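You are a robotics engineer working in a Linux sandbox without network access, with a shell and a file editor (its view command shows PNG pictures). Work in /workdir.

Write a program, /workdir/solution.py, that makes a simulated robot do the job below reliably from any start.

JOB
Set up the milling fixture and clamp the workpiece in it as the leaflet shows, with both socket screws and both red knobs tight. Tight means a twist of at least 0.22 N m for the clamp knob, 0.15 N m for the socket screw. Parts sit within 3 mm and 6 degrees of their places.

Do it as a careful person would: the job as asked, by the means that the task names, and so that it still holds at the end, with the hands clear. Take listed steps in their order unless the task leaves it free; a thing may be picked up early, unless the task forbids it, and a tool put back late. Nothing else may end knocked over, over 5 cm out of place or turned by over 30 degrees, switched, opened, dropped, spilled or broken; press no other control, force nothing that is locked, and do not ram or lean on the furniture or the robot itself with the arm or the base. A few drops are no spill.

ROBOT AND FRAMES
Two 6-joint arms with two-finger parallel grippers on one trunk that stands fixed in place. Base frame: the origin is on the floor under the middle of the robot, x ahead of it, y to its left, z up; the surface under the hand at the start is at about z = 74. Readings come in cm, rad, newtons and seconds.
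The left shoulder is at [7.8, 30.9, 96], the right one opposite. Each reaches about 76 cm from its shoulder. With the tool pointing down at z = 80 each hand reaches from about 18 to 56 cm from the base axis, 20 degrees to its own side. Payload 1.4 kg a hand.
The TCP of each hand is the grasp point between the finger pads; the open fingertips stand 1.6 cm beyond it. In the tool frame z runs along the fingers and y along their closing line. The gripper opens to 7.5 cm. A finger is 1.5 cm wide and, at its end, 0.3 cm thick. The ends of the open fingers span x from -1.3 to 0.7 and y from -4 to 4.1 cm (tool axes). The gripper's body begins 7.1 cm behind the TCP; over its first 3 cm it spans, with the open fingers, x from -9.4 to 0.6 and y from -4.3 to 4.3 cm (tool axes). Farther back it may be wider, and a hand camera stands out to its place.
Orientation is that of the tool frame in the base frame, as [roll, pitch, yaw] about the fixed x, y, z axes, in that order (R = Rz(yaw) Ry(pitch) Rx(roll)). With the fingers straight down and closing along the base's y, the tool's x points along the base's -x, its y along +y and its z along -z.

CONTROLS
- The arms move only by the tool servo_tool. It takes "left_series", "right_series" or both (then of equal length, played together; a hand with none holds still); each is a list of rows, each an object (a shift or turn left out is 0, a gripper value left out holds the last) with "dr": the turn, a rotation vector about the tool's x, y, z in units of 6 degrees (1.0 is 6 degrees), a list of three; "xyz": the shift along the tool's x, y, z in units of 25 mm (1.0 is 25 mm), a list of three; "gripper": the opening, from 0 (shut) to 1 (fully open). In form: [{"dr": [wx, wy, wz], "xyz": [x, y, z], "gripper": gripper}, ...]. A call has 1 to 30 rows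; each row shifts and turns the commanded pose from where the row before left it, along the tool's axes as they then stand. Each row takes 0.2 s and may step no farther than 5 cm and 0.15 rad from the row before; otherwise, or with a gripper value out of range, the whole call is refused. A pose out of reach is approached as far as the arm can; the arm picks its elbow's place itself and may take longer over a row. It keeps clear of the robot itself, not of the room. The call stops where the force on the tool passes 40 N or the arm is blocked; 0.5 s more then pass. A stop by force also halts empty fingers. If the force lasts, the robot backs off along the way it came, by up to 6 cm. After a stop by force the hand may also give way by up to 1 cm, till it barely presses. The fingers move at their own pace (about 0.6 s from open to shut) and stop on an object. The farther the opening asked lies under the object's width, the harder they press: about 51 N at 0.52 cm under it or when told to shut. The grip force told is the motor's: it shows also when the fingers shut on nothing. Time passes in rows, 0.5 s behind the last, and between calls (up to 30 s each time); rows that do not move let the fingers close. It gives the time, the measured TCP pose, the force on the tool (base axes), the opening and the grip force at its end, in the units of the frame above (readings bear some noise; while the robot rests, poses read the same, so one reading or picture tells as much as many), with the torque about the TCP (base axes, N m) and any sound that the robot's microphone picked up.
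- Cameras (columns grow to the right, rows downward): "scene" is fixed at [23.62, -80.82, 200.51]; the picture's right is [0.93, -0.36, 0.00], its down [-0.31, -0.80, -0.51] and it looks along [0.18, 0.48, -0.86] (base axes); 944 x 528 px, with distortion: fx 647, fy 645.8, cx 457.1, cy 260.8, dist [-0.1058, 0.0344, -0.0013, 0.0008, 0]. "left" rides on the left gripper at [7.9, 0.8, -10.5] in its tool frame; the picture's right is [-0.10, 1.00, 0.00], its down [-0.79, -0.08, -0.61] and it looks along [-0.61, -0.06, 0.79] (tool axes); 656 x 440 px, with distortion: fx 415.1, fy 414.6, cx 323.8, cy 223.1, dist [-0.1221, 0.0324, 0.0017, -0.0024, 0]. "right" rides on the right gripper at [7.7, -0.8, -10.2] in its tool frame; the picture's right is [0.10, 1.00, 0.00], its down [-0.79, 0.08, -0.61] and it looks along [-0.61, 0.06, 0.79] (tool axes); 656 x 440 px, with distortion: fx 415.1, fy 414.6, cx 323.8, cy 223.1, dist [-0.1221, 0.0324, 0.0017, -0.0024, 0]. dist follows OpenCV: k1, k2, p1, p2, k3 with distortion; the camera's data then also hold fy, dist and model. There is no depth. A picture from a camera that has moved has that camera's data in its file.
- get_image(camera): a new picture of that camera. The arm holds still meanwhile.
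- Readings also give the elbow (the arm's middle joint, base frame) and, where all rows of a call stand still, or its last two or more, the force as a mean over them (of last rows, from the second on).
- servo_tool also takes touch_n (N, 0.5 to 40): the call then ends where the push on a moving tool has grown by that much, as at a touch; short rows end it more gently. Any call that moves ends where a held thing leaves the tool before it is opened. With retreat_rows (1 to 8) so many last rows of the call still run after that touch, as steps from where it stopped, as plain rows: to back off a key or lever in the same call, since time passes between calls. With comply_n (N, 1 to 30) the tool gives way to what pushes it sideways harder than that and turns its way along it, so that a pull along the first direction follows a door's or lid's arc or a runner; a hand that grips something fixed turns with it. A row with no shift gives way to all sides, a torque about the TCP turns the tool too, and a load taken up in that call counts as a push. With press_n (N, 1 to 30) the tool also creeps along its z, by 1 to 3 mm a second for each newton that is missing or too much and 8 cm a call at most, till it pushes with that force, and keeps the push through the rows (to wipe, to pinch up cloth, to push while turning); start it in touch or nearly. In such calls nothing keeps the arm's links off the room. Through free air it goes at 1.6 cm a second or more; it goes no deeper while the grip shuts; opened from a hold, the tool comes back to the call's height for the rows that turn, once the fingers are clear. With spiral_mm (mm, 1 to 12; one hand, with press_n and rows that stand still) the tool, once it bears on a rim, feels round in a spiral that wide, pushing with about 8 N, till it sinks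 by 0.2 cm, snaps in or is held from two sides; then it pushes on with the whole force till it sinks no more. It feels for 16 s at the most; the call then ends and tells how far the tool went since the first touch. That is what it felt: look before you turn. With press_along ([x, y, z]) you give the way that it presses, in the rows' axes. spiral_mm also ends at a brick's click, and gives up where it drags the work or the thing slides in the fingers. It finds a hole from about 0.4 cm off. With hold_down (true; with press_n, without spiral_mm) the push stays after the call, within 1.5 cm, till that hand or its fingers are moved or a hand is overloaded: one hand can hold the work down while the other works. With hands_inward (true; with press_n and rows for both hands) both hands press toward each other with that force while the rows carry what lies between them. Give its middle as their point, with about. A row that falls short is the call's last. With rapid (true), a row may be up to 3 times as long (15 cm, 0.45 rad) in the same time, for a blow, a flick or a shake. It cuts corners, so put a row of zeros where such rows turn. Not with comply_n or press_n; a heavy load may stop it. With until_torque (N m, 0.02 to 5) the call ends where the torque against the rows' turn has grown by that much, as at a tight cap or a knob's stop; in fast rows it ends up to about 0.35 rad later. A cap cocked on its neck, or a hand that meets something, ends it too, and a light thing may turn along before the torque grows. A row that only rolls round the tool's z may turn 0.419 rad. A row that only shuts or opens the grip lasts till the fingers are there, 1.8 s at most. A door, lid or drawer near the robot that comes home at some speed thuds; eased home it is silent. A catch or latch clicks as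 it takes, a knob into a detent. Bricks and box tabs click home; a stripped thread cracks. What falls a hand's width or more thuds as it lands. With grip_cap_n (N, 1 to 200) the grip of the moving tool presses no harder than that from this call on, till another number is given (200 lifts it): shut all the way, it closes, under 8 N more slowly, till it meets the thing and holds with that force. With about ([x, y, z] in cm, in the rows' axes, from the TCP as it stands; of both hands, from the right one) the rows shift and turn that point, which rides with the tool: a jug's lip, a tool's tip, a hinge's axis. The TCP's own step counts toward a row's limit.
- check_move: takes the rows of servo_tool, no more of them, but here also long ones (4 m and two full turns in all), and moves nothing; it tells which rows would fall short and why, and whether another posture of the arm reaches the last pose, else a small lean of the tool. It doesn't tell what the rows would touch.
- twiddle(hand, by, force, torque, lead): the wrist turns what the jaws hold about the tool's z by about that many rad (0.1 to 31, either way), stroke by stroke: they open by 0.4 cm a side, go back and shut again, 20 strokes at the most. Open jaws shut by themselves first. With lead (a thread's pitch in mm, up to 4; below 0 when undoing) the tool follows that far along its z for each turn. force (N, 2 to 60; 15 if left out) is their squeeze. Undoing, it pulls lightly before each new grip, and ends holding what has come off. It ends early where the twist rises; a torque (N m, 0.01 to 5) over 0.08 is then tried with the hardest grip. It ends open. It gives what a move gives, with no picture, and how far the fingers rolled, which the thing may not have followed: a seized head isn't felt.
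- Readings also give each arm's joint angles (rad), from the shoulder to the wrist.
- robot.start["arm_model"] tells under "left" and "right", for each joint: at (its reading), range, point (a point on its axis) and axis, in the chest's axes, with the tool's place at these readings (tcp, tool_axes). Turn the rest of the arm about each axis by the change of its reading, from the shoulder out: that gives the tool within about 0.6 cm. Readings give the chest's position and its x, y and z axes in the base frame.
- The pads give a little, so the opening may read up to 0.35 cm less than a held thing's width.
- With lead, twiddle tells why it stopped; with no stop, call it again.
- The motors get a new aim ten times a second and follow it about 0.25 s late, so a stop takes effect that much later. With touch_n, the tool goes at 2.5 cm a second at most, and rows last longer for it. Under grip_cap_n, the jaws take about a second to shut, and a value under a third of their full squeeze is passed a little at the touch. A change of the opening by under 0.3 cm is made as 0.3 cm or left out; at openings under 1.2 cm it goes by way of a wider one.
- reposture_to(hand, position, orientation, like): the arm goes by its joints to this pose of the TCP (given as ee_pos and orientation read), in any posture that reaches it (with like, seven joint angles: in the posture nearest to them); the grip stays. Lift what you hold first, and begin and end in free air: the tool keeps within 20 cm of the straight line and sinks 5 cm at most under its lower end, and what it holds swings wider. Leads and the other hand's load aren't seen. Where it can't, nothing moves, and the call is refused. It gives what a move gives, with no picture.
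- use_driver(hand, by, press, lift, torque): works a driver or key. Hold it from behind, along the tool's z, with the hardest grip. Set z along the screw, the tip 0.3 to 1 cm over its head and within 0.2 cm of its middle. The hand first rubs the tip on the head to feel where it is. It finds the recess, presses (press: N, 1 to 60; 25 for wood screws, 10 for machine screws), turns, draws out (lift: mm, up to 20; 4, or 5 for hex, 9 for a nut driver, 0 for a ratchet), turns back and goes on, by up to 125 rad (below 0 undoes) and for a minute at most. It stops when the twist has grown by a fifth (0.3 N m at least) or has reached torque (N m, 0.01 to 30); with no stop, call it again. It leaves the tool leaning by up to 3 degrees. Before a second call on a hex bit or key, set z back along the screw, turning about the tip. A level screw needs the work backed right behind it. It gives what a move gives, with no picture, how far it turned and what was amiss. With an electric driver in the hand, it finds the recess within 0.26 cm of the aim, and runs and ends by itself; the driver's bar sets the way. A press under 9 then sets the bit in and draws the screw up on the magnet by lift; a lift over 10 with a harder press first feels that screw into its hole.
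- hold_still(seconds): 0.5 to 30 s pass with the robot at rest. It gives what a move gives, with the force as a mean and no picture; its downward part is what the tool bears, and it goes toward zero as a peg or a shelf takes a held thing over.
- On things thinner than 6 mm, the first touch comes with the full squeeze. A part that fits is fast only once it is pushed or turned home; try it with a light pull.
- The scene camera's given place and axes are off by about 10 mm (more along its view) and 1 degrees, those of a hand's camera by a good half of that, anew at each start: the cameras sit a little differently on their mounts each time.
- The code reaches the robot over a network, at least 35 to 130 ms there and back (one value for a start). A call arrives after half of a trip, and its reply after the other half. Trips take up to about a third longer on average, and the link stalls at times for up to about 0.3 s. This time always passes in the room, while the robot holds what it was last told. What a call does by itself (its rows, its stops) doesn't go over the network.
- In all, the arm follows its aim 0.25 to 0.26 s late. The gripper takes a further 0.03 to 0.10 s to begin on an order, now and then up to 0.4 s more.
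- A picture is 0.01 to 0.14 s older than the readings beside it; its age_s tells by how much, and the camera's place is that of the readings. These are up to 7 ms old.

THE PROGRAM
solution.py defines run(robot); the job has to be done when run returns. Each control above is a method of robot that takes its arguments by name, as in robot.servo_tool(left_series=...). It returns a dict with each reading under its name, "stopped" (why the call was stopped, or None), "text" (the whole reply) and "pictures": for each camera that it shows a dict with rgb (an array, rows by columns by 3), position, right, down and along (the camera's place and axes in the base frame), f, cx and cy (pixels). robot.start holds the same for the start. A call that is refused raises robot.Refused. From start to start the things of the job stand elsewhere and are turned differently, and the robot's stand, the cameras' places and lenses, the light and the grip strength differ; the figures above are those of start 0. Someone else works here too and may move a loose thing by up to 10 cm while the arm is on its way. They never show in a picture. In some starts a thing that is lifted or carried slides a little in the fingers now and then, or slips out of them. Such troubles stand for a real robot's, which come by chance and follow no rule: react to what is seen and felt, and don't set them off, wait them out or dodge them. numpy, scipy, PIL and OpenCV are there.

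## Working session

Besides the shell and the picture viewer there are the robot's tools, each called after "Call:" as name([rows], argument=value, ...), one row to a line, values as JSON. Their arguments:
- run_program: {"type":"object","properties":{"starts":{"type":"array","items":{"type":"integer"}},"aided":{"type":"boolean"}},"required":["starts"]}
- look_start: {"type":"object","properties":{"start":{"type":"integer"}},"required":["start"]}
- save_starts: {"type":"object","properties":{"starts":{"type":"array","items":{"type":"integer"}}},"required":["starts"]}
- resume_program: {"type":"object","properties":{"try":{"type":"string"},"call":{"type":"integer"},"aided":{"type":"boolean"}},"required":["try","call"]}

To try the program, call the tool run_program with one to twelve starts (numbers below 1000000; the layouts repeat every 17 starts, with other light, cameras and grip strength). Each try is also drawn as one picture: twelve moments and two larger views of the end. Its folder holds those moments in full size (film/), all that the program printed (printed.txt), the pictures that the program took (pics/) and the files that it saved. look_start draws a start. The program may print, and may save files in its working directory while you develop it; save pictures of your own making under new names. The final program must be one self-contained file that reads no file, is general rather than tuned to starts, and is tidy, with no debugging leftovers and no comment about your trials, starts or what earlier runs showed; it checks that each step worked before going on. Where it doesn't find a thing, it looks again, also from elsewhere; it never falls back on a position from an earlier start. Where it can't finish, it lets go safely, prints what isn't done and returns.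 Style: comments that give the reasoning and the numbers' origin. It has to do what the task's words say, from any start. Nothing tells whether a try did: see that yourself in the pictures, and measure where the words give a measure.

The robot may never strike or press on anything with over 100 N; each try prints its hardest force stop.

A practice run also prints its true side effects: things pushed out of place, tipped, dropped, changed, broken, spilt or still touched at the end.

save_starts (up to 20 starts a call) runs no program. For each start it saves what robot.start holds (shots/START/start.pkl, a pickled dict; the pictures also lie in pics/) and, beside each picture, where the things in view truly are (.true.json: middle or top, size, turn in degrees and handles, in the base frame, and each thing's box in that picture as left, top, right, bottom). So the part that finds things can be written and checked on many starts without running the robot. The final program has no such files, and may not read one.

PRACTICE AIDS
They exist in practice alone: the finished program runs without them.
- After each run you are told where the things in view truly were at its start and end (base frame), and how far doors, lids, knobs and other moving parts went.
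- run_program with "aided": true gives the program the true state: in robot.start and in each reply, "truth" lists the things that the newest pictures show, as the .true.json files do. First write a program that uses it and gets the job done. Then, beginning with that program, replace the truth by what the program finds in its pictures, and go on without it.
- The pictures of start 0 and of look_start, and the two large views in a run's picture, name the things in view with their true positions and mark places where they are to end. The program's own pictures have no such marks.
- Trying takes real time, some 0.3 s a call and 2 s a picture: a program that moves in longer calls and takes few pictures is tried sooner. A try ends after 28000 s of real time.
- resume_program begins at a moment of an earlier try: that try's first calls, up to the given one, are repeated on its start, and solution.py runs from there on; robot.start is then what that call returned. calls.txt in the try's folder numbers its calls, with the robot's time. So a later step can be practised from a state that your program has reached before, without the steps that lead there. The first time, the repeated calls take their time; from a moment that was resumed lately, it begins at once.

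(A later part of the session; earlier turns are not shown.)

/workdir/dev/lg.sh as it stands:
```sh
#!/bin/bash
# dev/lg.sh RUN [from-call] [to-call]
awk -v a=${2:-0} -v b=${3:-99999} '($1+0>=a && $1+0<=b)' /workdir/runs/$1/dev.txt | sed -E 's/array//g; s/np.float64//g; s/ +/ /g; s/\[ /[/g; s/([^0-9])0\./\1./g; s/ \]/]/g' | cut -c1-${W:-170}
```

View /workdir/v/a.png

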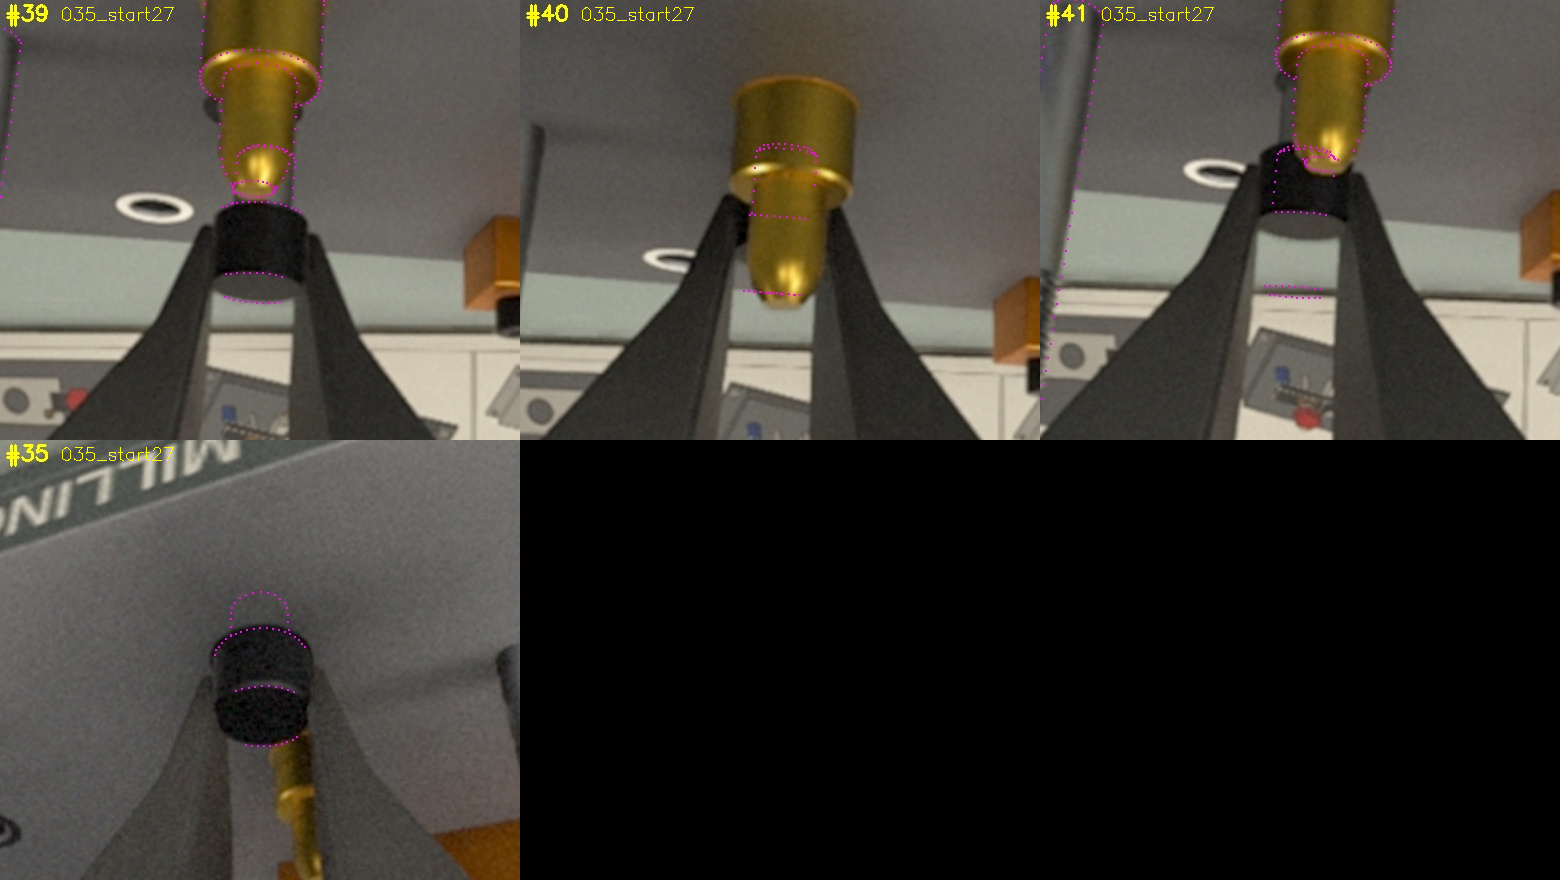

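```bash
cd /workdir && W=150 dev/lg.sh 035_start29 1620 1670; W=150 dev/lg.sh 035_start29 1826 1900;  W=150 dev/lg.sh 035_start29 755 790
```

```text
1629 2761 poise 11 [-.09 -.01] [1.2 .3 .2] 1.24
1630 2763 probe [-.01 -.03 .18] [-1.5 -.7 5.]
1631 2766 probe [-.14 .28 .18] [-.8 -.4 5.4]
1635 2772 hand .89 [-.1 .1 -2.18] reg 254 .73 [-.23 .1 .19] at [-.3 .52 1.21] ERR[-.08 -.16 .1] y37 t5 #92
1648 2788 poise 13 [-.07 .02] [.4 .8 .3] 1.30
1650 2789 hand .90 [.09 -.09 2.07] reg 255 .74 [-.17 -.03 .11] at [.47 -.22 1.13] ERR[-.03 -.16 .03] y37 t1 #93
1662 2803 poise 12 [-.08 .04] [1.2 .5 .3] 1.26
1663 2806 probe [-.03 .04 .14] [-.8 -1.7 4.5]
1664 2809 probe [-.04 .12 .16] [-.7 -.4 4.7]
1666 2813 TROUBLE the heel post won't go in
1826 3084 hand .75 [-.15 -.11 -3.] reg 0 .00 [-.03 -.01 -.01] at ERR[.02 -.26 .1] y120 t1 #104
1835 3095 laid [-.31 .25 .24 . .01 -.01]
1847 3122 take workpiece right cost 1.6 r0 w5.6 lean 25 q [.73 .73] off [.36 .2 -.05] ERR[.35 -.05 -.05] y120 t0 #105
1854 3134 grip miss [.04 -.09 -.08] opening 5.58
1856 3141 STOPPED stopped in row 25 (right hand): the held thing left the tool; the commanded pose is now the measured one
1856 3141 TROUBLE the workpiece slipped out of the fingers
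1871 3160 survey piece:.67[-12.4 -5.5]
1876 3170 take workpiece right cost 1.7 r0 w5.6 lean 30 q [.6 .6] off [.3 .24 -.07] ERR[.21 .16 -.07] y26 t0 #106
1882 3180 grip miss [.24 .1 .13] opening 5.58
1884 3184 STOPPED stopped in row 8 (right hand): the held thing left the tool; the commanded pose is now the measured one
1884 3184 TROUBLE the workpiece slipped out of the fingers
1899 3206 survey piece:.67[-9.8 -3.4]
 759 1340 stroke 2.2 o 1.16 [.05]
 774 1361 STOPPED stopped in row 6 (left hand): the force on the tool passed its limit at 40 N (the readings are from after the stop); the commanded p
 776 1366 stroke 2.4 o 1.16 [.]
```

```bash
cd /workdir && W=150 dev/lg.sh 035_start24 1040 1060; python3 dev/tips.py 035_start24 1050 1055 | cut -c1-220; W=150 dev/lg.sh 035_start24 700 800
```

```text
1044 1755 take tooling ball right cost 3.1 r0 w1.6 lean 30 q [.5 .5 .3] off [-.16 .24 .17] ERR[-.12 .26 .16] y44 t0 #62
1052 1768 grip miss [.08 .08 .07] opening 1.45
1053 1770 STOPPED stopped in row 8 (right hand): the arm was blocked; the commanded pose is now the measured one
1058 1780 hand .77 [-.16 -.14 -5.65] reg 147 .47 [-.01 -.08 -.06] at [.11 -.16 1.49] ERR[.01 -.01 .07] y-1 t0 #63
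1050 r 3 [-15.91  33.35   0.9 ] low 0.28 [  5   7  -7 -19  19  -6] F 0.2 3.04 
1051 r 6 [-16.08  33.14   0.12] low -0.50 [  4  37 -10  -1   8  -6] F 0.5 3.04 
1052 r 1 [-16.09  33.15   0.11] low -0.51 [  3  37 -11   0   8  -6] F 4.2 1.45 
1053 r 8 [-16.32  33.22   3.67] low 3.06 [0 0 0 0 0 0] F -1.0 1.44 stopped in row 8 (right hand): the arm was blocked; the commanded pose is now the measured one
1054 r 0 [-16.17  33.13   3.62] low 3.01 [ 1  1 -3  3 -1 -1] F 0.0 1.44 
1055 r 21 [ 6.85 -5.99  5.14] low 4.53 [ -2 -38  17 -34  16  11] F -1.8 1.44 
 714 1164 STOPPED stopped in row 5 (right hand): the held thing left the tool; the commanded pose is now the measured one
 714 1164 stroke 4.2 o .00 [.27]
 718 1169 == ck 718 turn
 718 1169 sweep socket screw right 174 lean 18
 731 1191 pull .10 [2.2 .4 -9.8]
 733 1195 stroke .2 o 1.16 [.]
 744 1219 stroke .7 o 1.16 [.03 .02]
 761 1250 STOPPED stopped in row 8 (right hand): the force on the tool passed its limit at 40 N (the readings are from after the stop); the commanded 
 761 1250 stroke 1.0 o .00 [.02]
 776 1277 stroke 1.5 o 1.20 [. .01]
 786 1299 stroke 2.0 o 1.17 [. -.03]
 799 1328 stroke 2.5 o 1.16 [.03 .02]
```

```bash
cd /workdir && python3 dev/tips.py 035_start24 745 765 socket | cut -c1-190; python3 dev/tips.py 035_start29 760 777 socket| cut -c1-190
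```

```text
745 r 3 [7.01 2.9  2.37] low 1.87 [ 7 -4  9 -8 -4 20] F 2.5 1.16 [6.6 6.4 0.9]166/0 [6.6 2.8 1.3]-151/0 
746 r 1 [6.93 2.92 2.38] low 1.88 [ 6 -3  7 -8 -4 16] F -0.2 2.66 [6.6 6.4 0.9]166/0 [6.6 2.8 1.3]-151/0 
747 r 3 [7.43 3.11 4.34] low 3.81 [  8 -49  -3  10 -20 -16] F -0.5 2.66 [6.6 6.4 0.9]166/0 [6.6 2.8 1.3]-151/0 
748 r 30 [6.78 3.34 3.32] low 2.82 [-12  39 -38  34  18  34] F 0.0 2.66 [6.6 6.4 0.9]166/0 [6.6 2.8 1.3]-151/0 
749 r 1 [6.87 3.33 3.18] low 2.67 [-12  26 -18  25  20  37] F -1.3 2.66 [6.6 6.4 0.9]166/0 [6.6 2.8 1.3]-151/0 
750 r 3 [6.01 2.88 4.05] low 3.52 [-10 -35   5  -7   4  18] F 0.2 2.66 [6.6 6.4 0.9]166/0 [6.6 2.8 1.3]-151/0 
751 r 3 [7.01 3.32 4.01] low 3.48 [-10 -23   4 -24   8   8] F -1.6 2.66 [6.6 6.4 0.9]166/0 [6.6 2.8 1.3]-151/0 
752 r 3 [7.   3.31 4.02] low 3.49 [-10 -17  -5 -26   8   9] F -0.8 2.66 [6.6 6.4 0.9]166/0 [6.6 2.8 1.3]-151/0 
753 r 3 [7.43 3.48 4.01] low 3.46 [ -9 -26  11 -23   6   7] F 0.3 2.66 [6.6 6.4 0.9]166/0 [6.6 2.8 1.3]-151/0 
754 r 3 [7.43 3.44 4.03] low 3.48 [ -9 -24   8  15   6   6] F -0.5 2.66 [6.6 6.4 0.9]166/0 [6.6 2.8 1.3]-151/0 
755 r 3 [7.45 3.43 4.03] low 3.48 [ -8 -22   5  19   7   8] F -0.5 2.66 [6.6 6.4 0.9]166/0 [6.6 2.8 1.3]-151/0 
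756 r 3 [6.8  3.23 3.58] low 3.06 [ -8 -20 -18  21  15   9] F -1.0 2.66 [6.6 6.4 0.9]166/0 [6.6 2.8 1.3]-151/0 
757 r 3 [7.2  3.39 3.57] low 3.03 [ -8 -24   9 -23   7   9] F -1.1 2.66 [6.6 6.4 0.9]166/0 [6.6 2.8 1.3]-151/0 
758 r 7 [6.75 3.23 2.27] low 1.76 [-8 36 -8  0  3  6] F 1.7 2.66 [6.6 6.4 0.9]166/0 [6.6 2.8 1.3]-151/0 
759 r 1 [6.7  3.2  2.26] low 1.75 [-8 37 -8 -3  2  4] F 1.9 1.16 [6.6 6.4 0.9]166/0 [6.6 2.8 1.3]-151/0 
760 r 21 [6.87 2.95 2.25] low 1.76 [  9  31 -17   1 -34 -43] F 0.7 1.16 [6.6 6.4 0.9]166/0 [6.6 2.8 1.2]96/0 
761 r 10 [7.12 3.05 3.46] low 2.95 [0 0 0 0 0 0] F 1.1 0.0 [6.6 6.4 0.9]-167/0 [6.6 2.8 1.2]57/0 ol passed its limit at 40 N (the readings are from after the stop); the commanded pose is now
762 r 3 [7.15 3.02 3.52] low 3.02 [  1 -13 -10   1  -6 -15] F 1.3 0.0 [6.6 6.4 0.9]-167/0 [6.6 2.8 1.2]57/0 
763 r 1 [7.11 3.08 3.55] low 3.03 [  0 -10 -16   5  -4 -18] F 0.0 2.7 [6.6 6.4 0.9]-167/0 [6.6 2.8 1.2]57/0 
764 r 3 [7.33 3.05 5.07] low 4.55 [ -1 -34 -38  34  -3 -17] F -1.3 2.7 [6.6 6.4 0.9]-167/0 [6.6 2.8 1.2]57/0 
765 r 0 [7.45 3.2  5.6 ] low 5.08 [ -2 -30 -26  24   0 -15] F -1.2 2.7 [6.6 6.4 0.9]-167/0 [6.6 2.8 1.2]57/0 
760 l 3 [6.68 6.1  2.32] low 1.62 [  7  11 -20   5   3   8] F -0.6 1.16 [6.6 6.4 1.1]72/0 [6.6 2.8 1.4]-85/0 
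761 l 1 [6.69 6.08 2.35] low 1.64 [  6  11 -20   7   5   4] F 0.2 2.64 [6.6 6.4 1.1]72/0 [6.6 2.8 1.4]-85/0 
762 l 3 [6.85 5.95 3.14] low 2.43 [ 10 -47 -25  34 -16 -12] F -2.2 2.64 [6.6 6.4 1.1]72/0 [6.6 2.8 1.4]-85/0 
763 l 16 [7.05 5.88 3.32] low 2.62 [ -4  24 -11  34  32  21] F -0.9 2.64 [6.6 6.4 1.1]72/0 [6.6 2.8 1.4]-85/0 
764 l 6 [7.19 6.3  2.9 ] low 2.19 [ 10 -42   3 -16  20   8] F -0.4 2.64 [6.6 6.4 1.1]72/0 [6.6 2.8 1.4]-85/0 
765 l 3 [6.56 6.55 2.53] low 1.84 [ 10 -13 -11  20 -15   2] F -0.5 2.64 [6.6 6.4 1.1]72/0 [6.6 2.8 1.4]-85/0 
766 l 5 [7.   6.36 2.82] low 2.12 [  9 -48  -5 -27  25   0] F -0.3 2.64 [6.6 6.4 1.1]72/0 [6.6 2.8 1.4]-85/0 
767 l 5 [6.8  6.73 2.91] low 2.21 [  8 -53 -18  26  23 -13] F -1.0 2.64 [6.6 6.4 1.1]72/0 [6.6 2.8 1.4]-85/0 
768 l 3 [7.22 6.23 3.19] low 2.48 [  9 -20 -10 -13 -23  -7] F -1.0 2.64 [6.6 6.4 1.1]72/0 [6.6 2.8 1.4]-85/0 
769 l 3 [6.77 6.45 2.85] low 2.16 [  8 -18 -19  22 -16  -7] F -0.2 2.64 [6.6 6.4 1.1]72/0 [6.6 2.8 1.4]-85/0 
770 l 3 [6.81 6.47 2.88] low 2.19 [  8 -21  -9 -31  26  -7] F -1.1 2.64 [6.6 6.4 1.1]72/0 [6.6 2.8 1.4]-85/0 
771 l 3 [7.29 6.1  3.69] low 2.97 [  8 -19   8 -34   9  -7] F -1.3 2.64 [6.6 6.4 1.1]72/0 [6.6 2.8 1.4]-85/0 
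772 l 3 [7.34 6.06 3.75] low 3.03 [  8 -21  -8  32  15  -5] F -0.7 2.64 [6.6 6.4 1.1]72/0 [6.6 2.8 1.4]-85/0 
773 l 3 [7.08 6.29 3.59] low 2.89 [  8 -20 -13  29   8  -9] F 0.1 2.64 [6.6 6.4 1.1]72/0 [6.6 2.8 1.4]-85/0 
774 l 7 [6.88 6.64 2.34] low 1.65 [0 0 0 0 0 0] F 0.6 2.64 [6.6 6.4 1.1]72/0 [6.6 2.8 1.4]-85/0 ol passed its limit at 40 N (the readings are from after the stop); the commanded pose is now 
775 l 1 [6.89 6.52 2.38] low 1.69 [ 1 -1  3  1 -1  0] F 3.3 1.19 [6.6 6.4 1.1]72/0 [6.6 2.8 1.4]-85/0 
776 l 15 [6.72 6.21 2.42] low 1.72 [  9  31 -13   8 -24 -38] F 1.0 1.16 [6.6 6.4 1.1]3/0 [6.6 2.8 1.4]-85/0 
777 l 3 [6.7  6.13 2.47] low 1.78 [  8   4 -16   1   4  11] F -0.7 1.16 [6.6 6.4 1.1]2/0 [6.6 2.8 1.4]-85/0 
```

```bash
cd /workdir && W=160 dev/lg.sh 035_start25 | tail -42; sed -n 60,176p dev/src/30_view.py | grep -n "mend" 
```

```text
 355 662 take socket screw right cost 5.6 r0 w1.3 lean 13 q [.55 .51 .37] off [-2.03 -1.26 1.98] ERR[-.09 .22 -.] y146 t9 #32
 358 668 block .85 [-.72 -1.01] 1.00 ERR[.08 -.01 -.05] y92 t0 #33
 363 677 take socket screw right cost 2.5 r0 w1.3 lean 29 q [.59 .59 .52] off [-.13 -.14 .13] ERR[-.23 .08 .13] y146 t9 #34
 369 687 grip miss [.05 -.07 -.04] opening 1.16
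 374 694 hand .87 [-.48 .2 -9.91] reg 74 .60 [-.03 -.05 -.03] at [-.49 -1.21 1.68] ERR[-.14 . .06] y145 t8 #35
 383 705 poise 9 [.03 -.03] [.7 -.9 .1] 1.28
 385 707 hand .80 [.01 -.02 -.1] reg 75 .60 [-.09 -.04 -.12] at [-.43 -.85 .96] ERR[-.09 .02 .16] y146 t1 #36
 385 707 poise 0 [-.03 -.03] [.7 -1.1 -.] 1.21
 386 710 probe [-.69 -1.01 .05] [-.2 -.2 2.7]
 389 713 hand .81 [. -.03 2.16] reg 80 .63 [-.11 -.05 -.17] at [-.86 -1.3 1.84] ERR[-.04 -.03 .14] y145 t0 #37
 393 718 poise 4 [-.02 .03] [.3 -. .] 1.14
 394 720 probe [-.78 -.92 -.02] [-1.3 -1.5 4.3]
 396 725 down [-.14 -.58 1.63] [-3. -2.5 8.7]
 399 728 hand .88 [. .07 -1.45] reg 78 .62 [-.06 -.09 -.17] at [-.58 -.57 1.57] ERR[-.05 -.01 .06] y146 t1 #38
 407 738 poise 8 [-.04 -.01] [1.3 . .1] 1.28
 408 741 probe [-.71 -.91 -.02] [-2.4 -1.4 2.7]
 410 746 down [.43 -.38 .08] [-2. -.7 4.]
 416 753 check .64 [.6 -.36] .00 ERR[.1 .04 -.1] y146 t0 #39
 419 758 check .67 [.52 -.41] .00 ERR[.02 -.01 -.1] y146 t0 #40
 422 764 check .66 [.6 -.38] .00 ERR[.1 .02 -.1] y146 t0 #41
 425 769 block .82 [-.69 -.79] 1.00 ERR[.02 .19 -.18] y99 t0 #42
 430 778 take socket screw right cost 2.8 r0 w1.3 lean 30 q [.73 .66 .65] off [1.06 2.94 -2.19] ERR[1.15 2.97 -2.29] y146 t0 #43
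 433 783 block .84 [-.72 -.75] 1.00 ERR[. .23 -.23] y99 t0 #44
 433 783 Traceback (most recent call last):
 File "solution.py", line 2666, in guarded
 try: f()
 ~^^
 File "solution.py", line 2696, in job
 c.work(); checkpoint(c,'end'); c.stand_clear(); print('ALL DONE')
 ~~~~~~^^
 File "solution.py", line 2588, in work
 self.mount_block()
 ~~~~~~~~~~~~~~~~^^
 File "solution.py", line 2553, in mount_block
 self.fill(seat)
 ~~~~~~~~~^^^^^^
 File "solution.py", line 2530, in fill
 move = self.next_move(seat, attempt)
 File "solution.py", line 2498, in next_move
 raise Trouble(f"the {seat.shape.name} is out of reach")
<run_path>.Trouble: the socket screw is out of reach

12:        return self.mend @ self.arm.stand @ self.arm.chain.tool(self.arm.true(self.links))
```

```bash
cd /workdir && cat dev/src/60_find.py; sed -n 130,235p dev/src/40_shapes.py
```

```text
# --------------------------------------------------------------------------- finding things on the table

TABLE_MIDDLE, TABLE_HALF = np.array([8., 0]), np.array([27.5, 65])      # the part of it that the arms reach
EXPECTED = {PLUG_BLOCK: 1, KEY_BLOCK: 1, KEY: 1, KNOB: 2, POST: 2, BLOCK: 1, PIN: 2, WASHER: 2,
            STRAP: 2, BUTTON: 2, SCREW: 2, WORKPIECE: 1, BALL: 1}


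def table_colour(views):
    """The commonest colour where the table must be, beside the plate."""
    spots = corners(np.arange(-15, 20, 1.), np.r_[-60:-18, 18:60], [TABLE])
    return np.median(np.vstack([sample(view.image, view.project(spots[view.shows(spots)])) for view in views]), axis=0)


def find_leaflet(views):
    """The leaflet's foot is a straight line with bare table before it and none behind."""
    frame = pose([32, 0, TABLE])
    patches = [Patch(view, frame, (24, 55), .5) for view in views]
    seen = sum(patch.open for patch in patches)
    bare = sum(patch.open & coloured(patch.image, patch.view.arm.table, "table") for patch in patches)
    table = np.where(seen > 0, np.where(bare > .3 * seen, 1, -1), 0).astype(np.float32)
    behind, before = corners((.5, 2, 4, 6), np.arange(-20, 21), [0]), corners((-.7, -1.5, -3), np.arange(-20, 21), [0])
    beside = corners((0, 1, 2, 3), (-24, -23, -22, 22, 23, 24), [0])
    T = pose(corners(np.arange(16, 44, .5), np.arange(-24, 25, 1.5), [TABLE])[:, None], turn(2, rad(np.arange(-40, 41, 2))))
    value = lambda X: sample(table, (apply(T, X) - frame[:3, 3])[..., :2] * [2, -2] + (patches[0].size - 1) / 2).sum(-1)
    score = value(before) + value(beside) - value(behind)
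    return Thing(LEAFLET, T[np.unravel_index(score.argmax(), score.shape)])


def candidates(views, colour, known, middle, half, heights):
    """Places where most views show the colour and no known thing accounts for it; largest first."""
    loose = [(coloured(view.image, view.arm.table, colour) & view.open, view.covered(known, 4) == 0) for view in views]
    loose = [(cv2.dilate(cv2.morphologyEx((mask & clear).view(np.uint8), cv2.MORPH_OPEN, np.ones((3, 3), np.uint8)),
                         np.ones((5, 5), np.uint8)), clear) for mask, clear in loose]
    found = []
    for z in heights:
        votes = voters = 0
        for view, (mask, clear) in zip(views, loose):
            patch = Patch(view, pose(level(middle, z)), half, .25)
            patch.fine = 1
            weight = patch.open * patch.redrawn(clear) / norm(view.camera[:3, 3] - patch.on_level(
                np.dstack(np.meshgrid(*map(np.arange, patch.size))), z)) ** 2
            votes, voters = votes + weight * patch.redrawn(mask), voters + weight
        _, _, stats, middles = cv2.connectedComponentsWithStats((votes > .6 * voters + 1e-4).view(np.uint8))
        found += [(area / 16, patch.place(*at)) for area, at in zip(stats[1:, 4], middles[1:]) if area > 5]
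    kept = []
    for area, place in sorted(found, key=lambda x: -x[0]):
        if all(norm((place - other)[:2]) > 1 + .4 * np.sqrt(size) for size, other in kept):
            kept.append((area, place))
    return kept


def best_views(views, place, radius, known, count=3):
    """The nearest views that show all round a place."""
    X = place + np.vstack([radius * circle(8), radius / 2 * circle(4), [[0, 0, 0], EZ]])
    rated = []
    for view in views:
        eye = view.camera[:3, 3]
        shown = view.shows(X)
        if shown.mean() > .4 and unit(eye - place)[2] > .4:
            for thing in known:
                shown &= ~thing.hides(eye, X) | (thing.distance(X) < 0)
            rated.append((shown.mean() ** 4 / norm(eye - place), view))
    rated.sort(key=lambda x: -x[0])
    return [view for rating, view in rated[:count] if rating > .3 * rated[0][0]]


def support(place, known):
    """The heights at which something over a place may rest."""
    heights = {TABLE}
    for thing in known:
        for piece in thing.shape.pieces:
            if not piece.turned and thing.T[2, 2] > .99 and thing.shape is not LEAFLET:
                top = thing.T[2, 3] + piece.points[:, 2].max()
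                if piece.distance(apply(inv(thing.T), [np.r_[place[:2], top - .1]]))[0] < .9:
                    heights.add(round(top, 1))
    return sorted(heights)


def identify(views, shapes, place, area, known):
    """The best fit of each shape that could be what is seen at a place; the best one first."""
    fits = []
    for shape in shapes:
        own = best_views(views, place, shape.radius * .8, known)
        if own and .025 < area / shape.radius ** 2 < 8:
            heights = [TABLE + .5] if shape is KEY else support(place, known) if shape.radius < 6 else [TABLE]
            poses = [shape.resting(R, level(place[:2], z)) for R in shape.attitudes() for z in heights]
            fits.append(best_match(own, shape, poses, .6 + .5 * shape.radius, known))
    return sorted(fits, key=lambda fit: -fit[0])


def overlap(a, b):
    """Whether two things would take up much the same room."""
    return (b.distance(apply(a.T, a.shape.skin)) < .15).mean() > .45


def survey(views, known, middle, half, ghosts=()):
    """The things that are still missing, as far as the views show them in a part of the table.

    The large and the bright are taken first, and explain their pixels. `ghosts` are earlier
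    finds that a close look didn't bear out; the same one isn't believed a third time.
    """
    missing = {shape: count - sum(thing.shape is shape for thing in known) for shape, count in EXPECTED.items()}
    known, found = list(known), []
    for colour in ("wood", "red", "blue", "yellow", "black", "steel"):
        shapes = [shape for shape in EXPECTED if shape.colour == colour and missing[shape] > 0]
        heights = (TABLE + .6, TABLE + 1.9, TABLE + 3) + (TABLE + 9.6,) * (KEY in shapes)
        for area, place in candidates(views, colour, known, middle, half, heights) if shapes else ():
            if all(thing.distance(place[None])[0] > .2 for _, thing in found):
                fits = identify(views, [shape for shape in shapes if (shape is KEY) == (place[2] > 5)], place, area, known)
                fits = [(score, thing) for score, thing in fits if score > (.33 if colour == "steel" else .4)
                        and not any(overlap(thing, other) for other in known)
                        and sum(ghost.shape is thing.shape and overlap(thing, ghost) for ghost in ghosts) < 2]
                if fits:
                    found.append(fits[0])
                    known.append(fits[0][1])
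    found.sort(key=lambda fit: -fit[0])
    LOG('survey', ' '.join(f'{t.shape.name[-5:]}:{x:.2f}' + (str(t.middle[:2].round(1)) if len(found) < 5 or x < .45 else '') for x, t in found))
    return [thing for shape, count in missing.items() for thing in [thing for _, thing in found if thing.shape is shape][:count]]



    `holes` are (x, y, radius), right through. `folds` is how many turned copies look the
    same; 0 for a round thing. `rests` are the (roll, pitch) in degrees at which it can lie.
    """

    def __init__(self, name, pieces, holes=(), folds=1, rests=(), colour=None):
        self.name, self.pieces, self.holes, self.folds = name, pieces, holes, folds
        self.rests = [turn(1, rad(pitch)) @ turn(0, rad(roll)) for roll, pitch in ((0, 0), *rests)]
        self.colour = colour or pieces[-1].colour
        self.points = np.vstack([piece.points for piece in pieces])
        self.middle = (self.points.min(0) + self.points.max(0)) / 2
        self.radius = norm(self.points - self.middle).max()
        self.height = self.points[:, 2].max()
        ring = circle(20)
        rims = [np.c_[[x, y, z] + r * ring, np.cross(EZ, ring) * r * np.pi / 10, np.tile(np.r_[up, up], (20, 1))]
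                for x, y, r in holes for z, up in ((self.height, EZ), (0, -EZ))]
        # Bare steel mirrors the table and hardly shows: beside a coloured piece its edges count half.
        faint = lambda piece: np.repeat([1, .5 if piece.colour == "steel" != self.colour else 1, 1, 1], 3)
        self.edges = np.vstack([piece.edges * faint(piece) for piece in pieces] + rims)
        # Some points all over its outside, for the clearance when it is carried.
        self.skin = self.edges[np.unique(np.round(self.edges[:, :3] / .7), axis=0, return_index=True)[1], :3]

    def resting(self, R, place):
        """The pose with the axes R whose middle is over `place` and whose lowest point is at its height."""
        T = pose(place - R @ self.middle, R)
        return shifted(T, EZ * (place[2] - apply(T, self.points)[:, 2].min()))

    def attitudes(self, step=10, rests=None):
        """The different ways it can lie, every so many degrees."""
        for rest in rests or self.rests:
            span = 360 if abs(rest[2, 2]) < .99 else 360 / self.folds if self.folds else 1
            yield from turn(2, rad(np.arange(0, span, step))) @ rest

    def outline(self, eye):
        """The edges that show from a point: outlines, creases over 35 degrees and holes' rims."""
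        X, first, second = self.edges[:, :3], self.edges[:, 6:9], self.edges[:, 9:]
        a, b = ((eye - X) * first).sum(1) > 0, ((eye - X) * second).sum(1) > 0
        bend = (first * second).sum(1)
        edges = self.edges[(a != b) | (a & ((bend < .82) | (bend > .9999)))]
        for piece in self.pieces if len(self.pieces) > 1 else ():
            edges = edges[~piece.hides(eye, edges[:, :3])]
        return edges


class Thing:
    def __init__(self, shape, T):
        self.shape, self.T = shape, T

    @property
    def middle(self):
        return apply(self.T, [self.shape.middle])[0]

    def distance(self, X):
        X = apply(inv(self.T), X)
        return np.min([piece.distance(X) for piece in self.shape.pieces], axis=0)

    def hides(self, eye, X):
        eye, X = apply(inv(self.T), [eye])[0], apply(inv(self.T), X)
        return np.any([piece.hides(eye, X) for piece in self.shape.pieces], axis=0)


def peg(name, colour, top, *more):
    """The pins, buttons, posts and the ball all have the same shank and the same collar."""
    return Shape(name, [turned("steel", (.42, 0), (.5, .08), (.5, 1.2)), turned(colour, (.8, 1.2), (.8, top)), *more],
                 folds=0, rests=[(0, 90)] + [(0, 180)] * (not more), colour=colour)


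BUTTON = peg("rest button", "black", 2.4)
POST = peg("heel post", "blue", 4.2)
PIN = peg("shoulder pin", "yellow", 2.4, turned("yellow", (.49, 2.4), (.49, 3.3), (.42, 3.6), (.27, 3.9)))
BALL = peg("tooling ball", "steel", 2.4, turned("steel", (.3, 2.4), (.3, 3.1)),
           turned("steel", *[(.6 * np.sin(a), 3.6 - .6 * np.cos(a)) for a in np.linspace(.4, 2.95, 7)]))
SCREW = Shape("socket screw", [turned("black", (.27, 0), (.39, .12), (.39, 2.2)), turned("black", (.65, 2.2), (.65, 3))],
              folds=0, rests=[(0, 81), (0, 180)])
WASHER = Shape("washer", [turned("yellow", (1.1, 0), (1.1, .8))], [(0, 0, .47)], folds=0)
LOBES = circle(48) * (1.65 + .15 * np.cos(np.arange(48) * np.pi / 4))[:, None]
KNOB = Shape("clamp knob", [turned("steel", (.9, 0), (.9, 1.1)),
                            Piece("red", np.vstack([size * LOBES + z * EZ for size, z in
                                                    ((.92, 1.1), (1, 1.23), (1, 2.2), (.9, 2.4))]), True)],
             folds=6, rests=[(0, 180), (90, 0)])
# A convex piece spans the hollows between the lobes; no edge is to be seen there.
KNOB.edges = KNOB.edges[(np.cos(6 * np.arctan2(*KNOB.edges[:, 1::-1].T)) > -.1) | (norm(KNOB.edges[:, :2]) < 1)]
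BLOCK = Shape("setting block", [box("yellow", 6, 2.4, 1.6)], [(-1.8, 0, .5), (1.8, 0, .5)], folds=2, rests=[(90, 0)])
WORKPIECE = Shape("workpiece", [box("steel", 11.2, 5.6, 1.8)], [(0, 0, 1.5), (3.8, -1.5, .55), (-3.8, 1.5, .55)], folds=2)
STRAP = Shape("strap clamp", [Piece("black", np.vstack([corners((-4.1, 3.5), (-1.2, 1.2), (0, .6)),     # nose at +x
                                                        corners((-4.1, 2.3), (-1.2, 1.2), [1.2])]))],
              [(0, 0, .53)])
FLAT = (WASHER, BLOCK, WORKPIECE, STRAP)

# Things that are only in the way.
PLUG_BLOCK = Shape("plug block", [box("wood", 18, 8.8, 2)], folds=2)
KEY_BLOCK = Shape("key block", [box("wood", 17, 5, 3)], folds=2)
KEY = Shape("hex key", [turned("steel", (.35, 0), (.35, 8.2)), block("yellow", (-3.6, 3.6), (-.9, .9), (8.2, 10))], folds=2)
LEAFLET = Shape("leaflet", [Piece("paper", np.vstack([corners((0, 20), (-21.5, 21.5), [0]),     # from its foot
                                                      corners((12, 14), (-21.5, 21.5), [27])]))])
PLATE = Shape("plate", [block("plate", PLATE_X, PLATE_Y, (TABLE, 0)),
                        block("plate", PLATE_X, (-15, 15), (TABLE, TABLE + .6))])
STUD = Shape("stud", [turned("steel", (.4, 0), (.4, STUD_RIM), (.3, STUD_TOP))])
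TRUNK = Shape("trunk", [block("black", (-15, 18.5), (-44, 44), (0, 91)),    # in the base frame
                        block("black", (-15, 6), (-7, 7), (0, 170))])
HAND = Shape("hand", [block("black", (-9.4, 1), (-6, 6), (-21, 1.6)), block("black", (0, 10), (-2, 2), (-14, -10))])
# Until it has been looked at, all up to 14 cm over the table or over 62 cm ahead counts as taken.
UNSEEN = Shape("unseen", [block("black", (18, 120), (-120, 120), (0, 88)),
                          block("black", (62, 120), (-120, 120), (0, 170))])
```

```bash
cd /workdir && cp -r dev/src /tmp/src_035 && cat dev/ed.py && grep -n "def fit_camera" -A32 dev/src/50_calib.py && grep -n "STUD_RIM\|STUD_TOP" dev/src/*.py && grep -n "class Shape" -A4 dev/src/40_shapes.py
```

```text
def sub(f,*pairs):
    p='/workdir/dev/src/'+f; s=open(p).read()
    for a,b in zip(pairs[::2],pairs[1::2]):
        assert s.count(a)==1,(f,a,s.count(a)); s=s.replace(a,b)
    open(p,'w').write(s)
def cut(f,a,b,new):
    p='/workdir/dev/src/'+f; s=open(p).read()
    i=s.index(a); j=s.index(b,i+1) if b else len(s); open(p,'w').write(s[:i]+new+s[j:])
61:def fit_camera(view, camera, edges, reaches, doubt):
62-    """Refine a camera pose, which may be `doubt` cm off, on edges whose places are known.
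63-
64-    Gives the pose, its information matrix, and the number and the share of edges that agree.
65-    """
66-    shown = sample(view.free(10), view.pixels(apply(inv(camera), edges[:, :3])), cv2.INTER_NEAREST) > 0
67-    X, tangent, contrast = np.hsplit(edges[shown], 3)
68-    if len(X) < 20:
69-        return camera, np.zeros((6, 6)), 0, 0
70-    start, prior = camera, np.diag([1., 1, 1, 400, 400, 400]) / doubt ** 2
71-    for reach in reaches:
72-        at = view.pixels(apply(inv(camera), X))
73-        normals = unit(view.pixels(apply(inv(camera), X + .01 * tangent)) - at)[:, ::-1] * [-1, 1]
74-        offset, height = find_edges(view.image, at, normals, contrast, reach)
75-        weight = (height > 4) / (1 + (offset * 4 / reach) ** 2)
76-        J = -edge_rows(view, camera, X, normals, camera[:3, 3])
77-        information = J.T * weight @ J
78-        camera = nudged(camera, np.linalg.solve(information + prior,
79-                                                J.T @ (weight * offset) + prior @ gap(start, camera)))
80-    good = ((abs(offset) < .6) & (height > 4)).sum()
81-    return camera, information, good, good / len(X)
82-
83-
84-def fingertip_pixels(views):
85-    """The open fingers' corners in the picture; they are what is dark in nearly all views."""
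86-    grey = np.percentile([view.image.mean(2) for view in views], 75, axis=0)
87-    tips = []
88-    for u, v in np.round(views[0].pixels(apply(inv(views[0].arm.eye), FINGERTIPS))).astype(int):
89-        left, top = u - 65, v - 70
90-        window = grey[top:top + 150, left:left + 130]
91-        middle = (np.median(window[:15]) + np.percentile(window[-30:], 20)) / 2
92-        _, labels, stats, _ = cv2.connectedComponentsWithStats((window < middle).view(np.uint8))
93-        finger = 1 + stats[1:, 4].argmax()
dev/src/40_shapes.py:13:STUD_TOP, STUD_RIM = 6.3, 6.1
dev/src/40_shapes.py:227:STUD = Shape("stud", [turned("steel", (.4, 0), (.4, STUD_RIM), (.3, STUD_TOP))])
dev/src/72_grips.py:129:            [Seat(STRAP, stud, 3, STUD_RIM, yaw=-90 * np.sign(stud[1])) for stud in STUDS],
dev/src/72_grips.py:130:            [Seat(WASHER, stud, 4.2, STUD_RIM, release=4.7) for stud in STUDS],
dev/src/72_grips.py:131:            [Seat(KNOB, stud, 5, STUD_RIM, start=5.72) for stud in STUDS]]
128:class Shape:
129-    """A kind of thing, the right way up, with the origin in the middle of its underside.
130-
131-    `holes` are (x, y, radius), right through. `folds` is how many turned copies look the
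132-    same; 0 for a round thing. `rests` are the (roll, pitch) in degrees at which it can lie.
```

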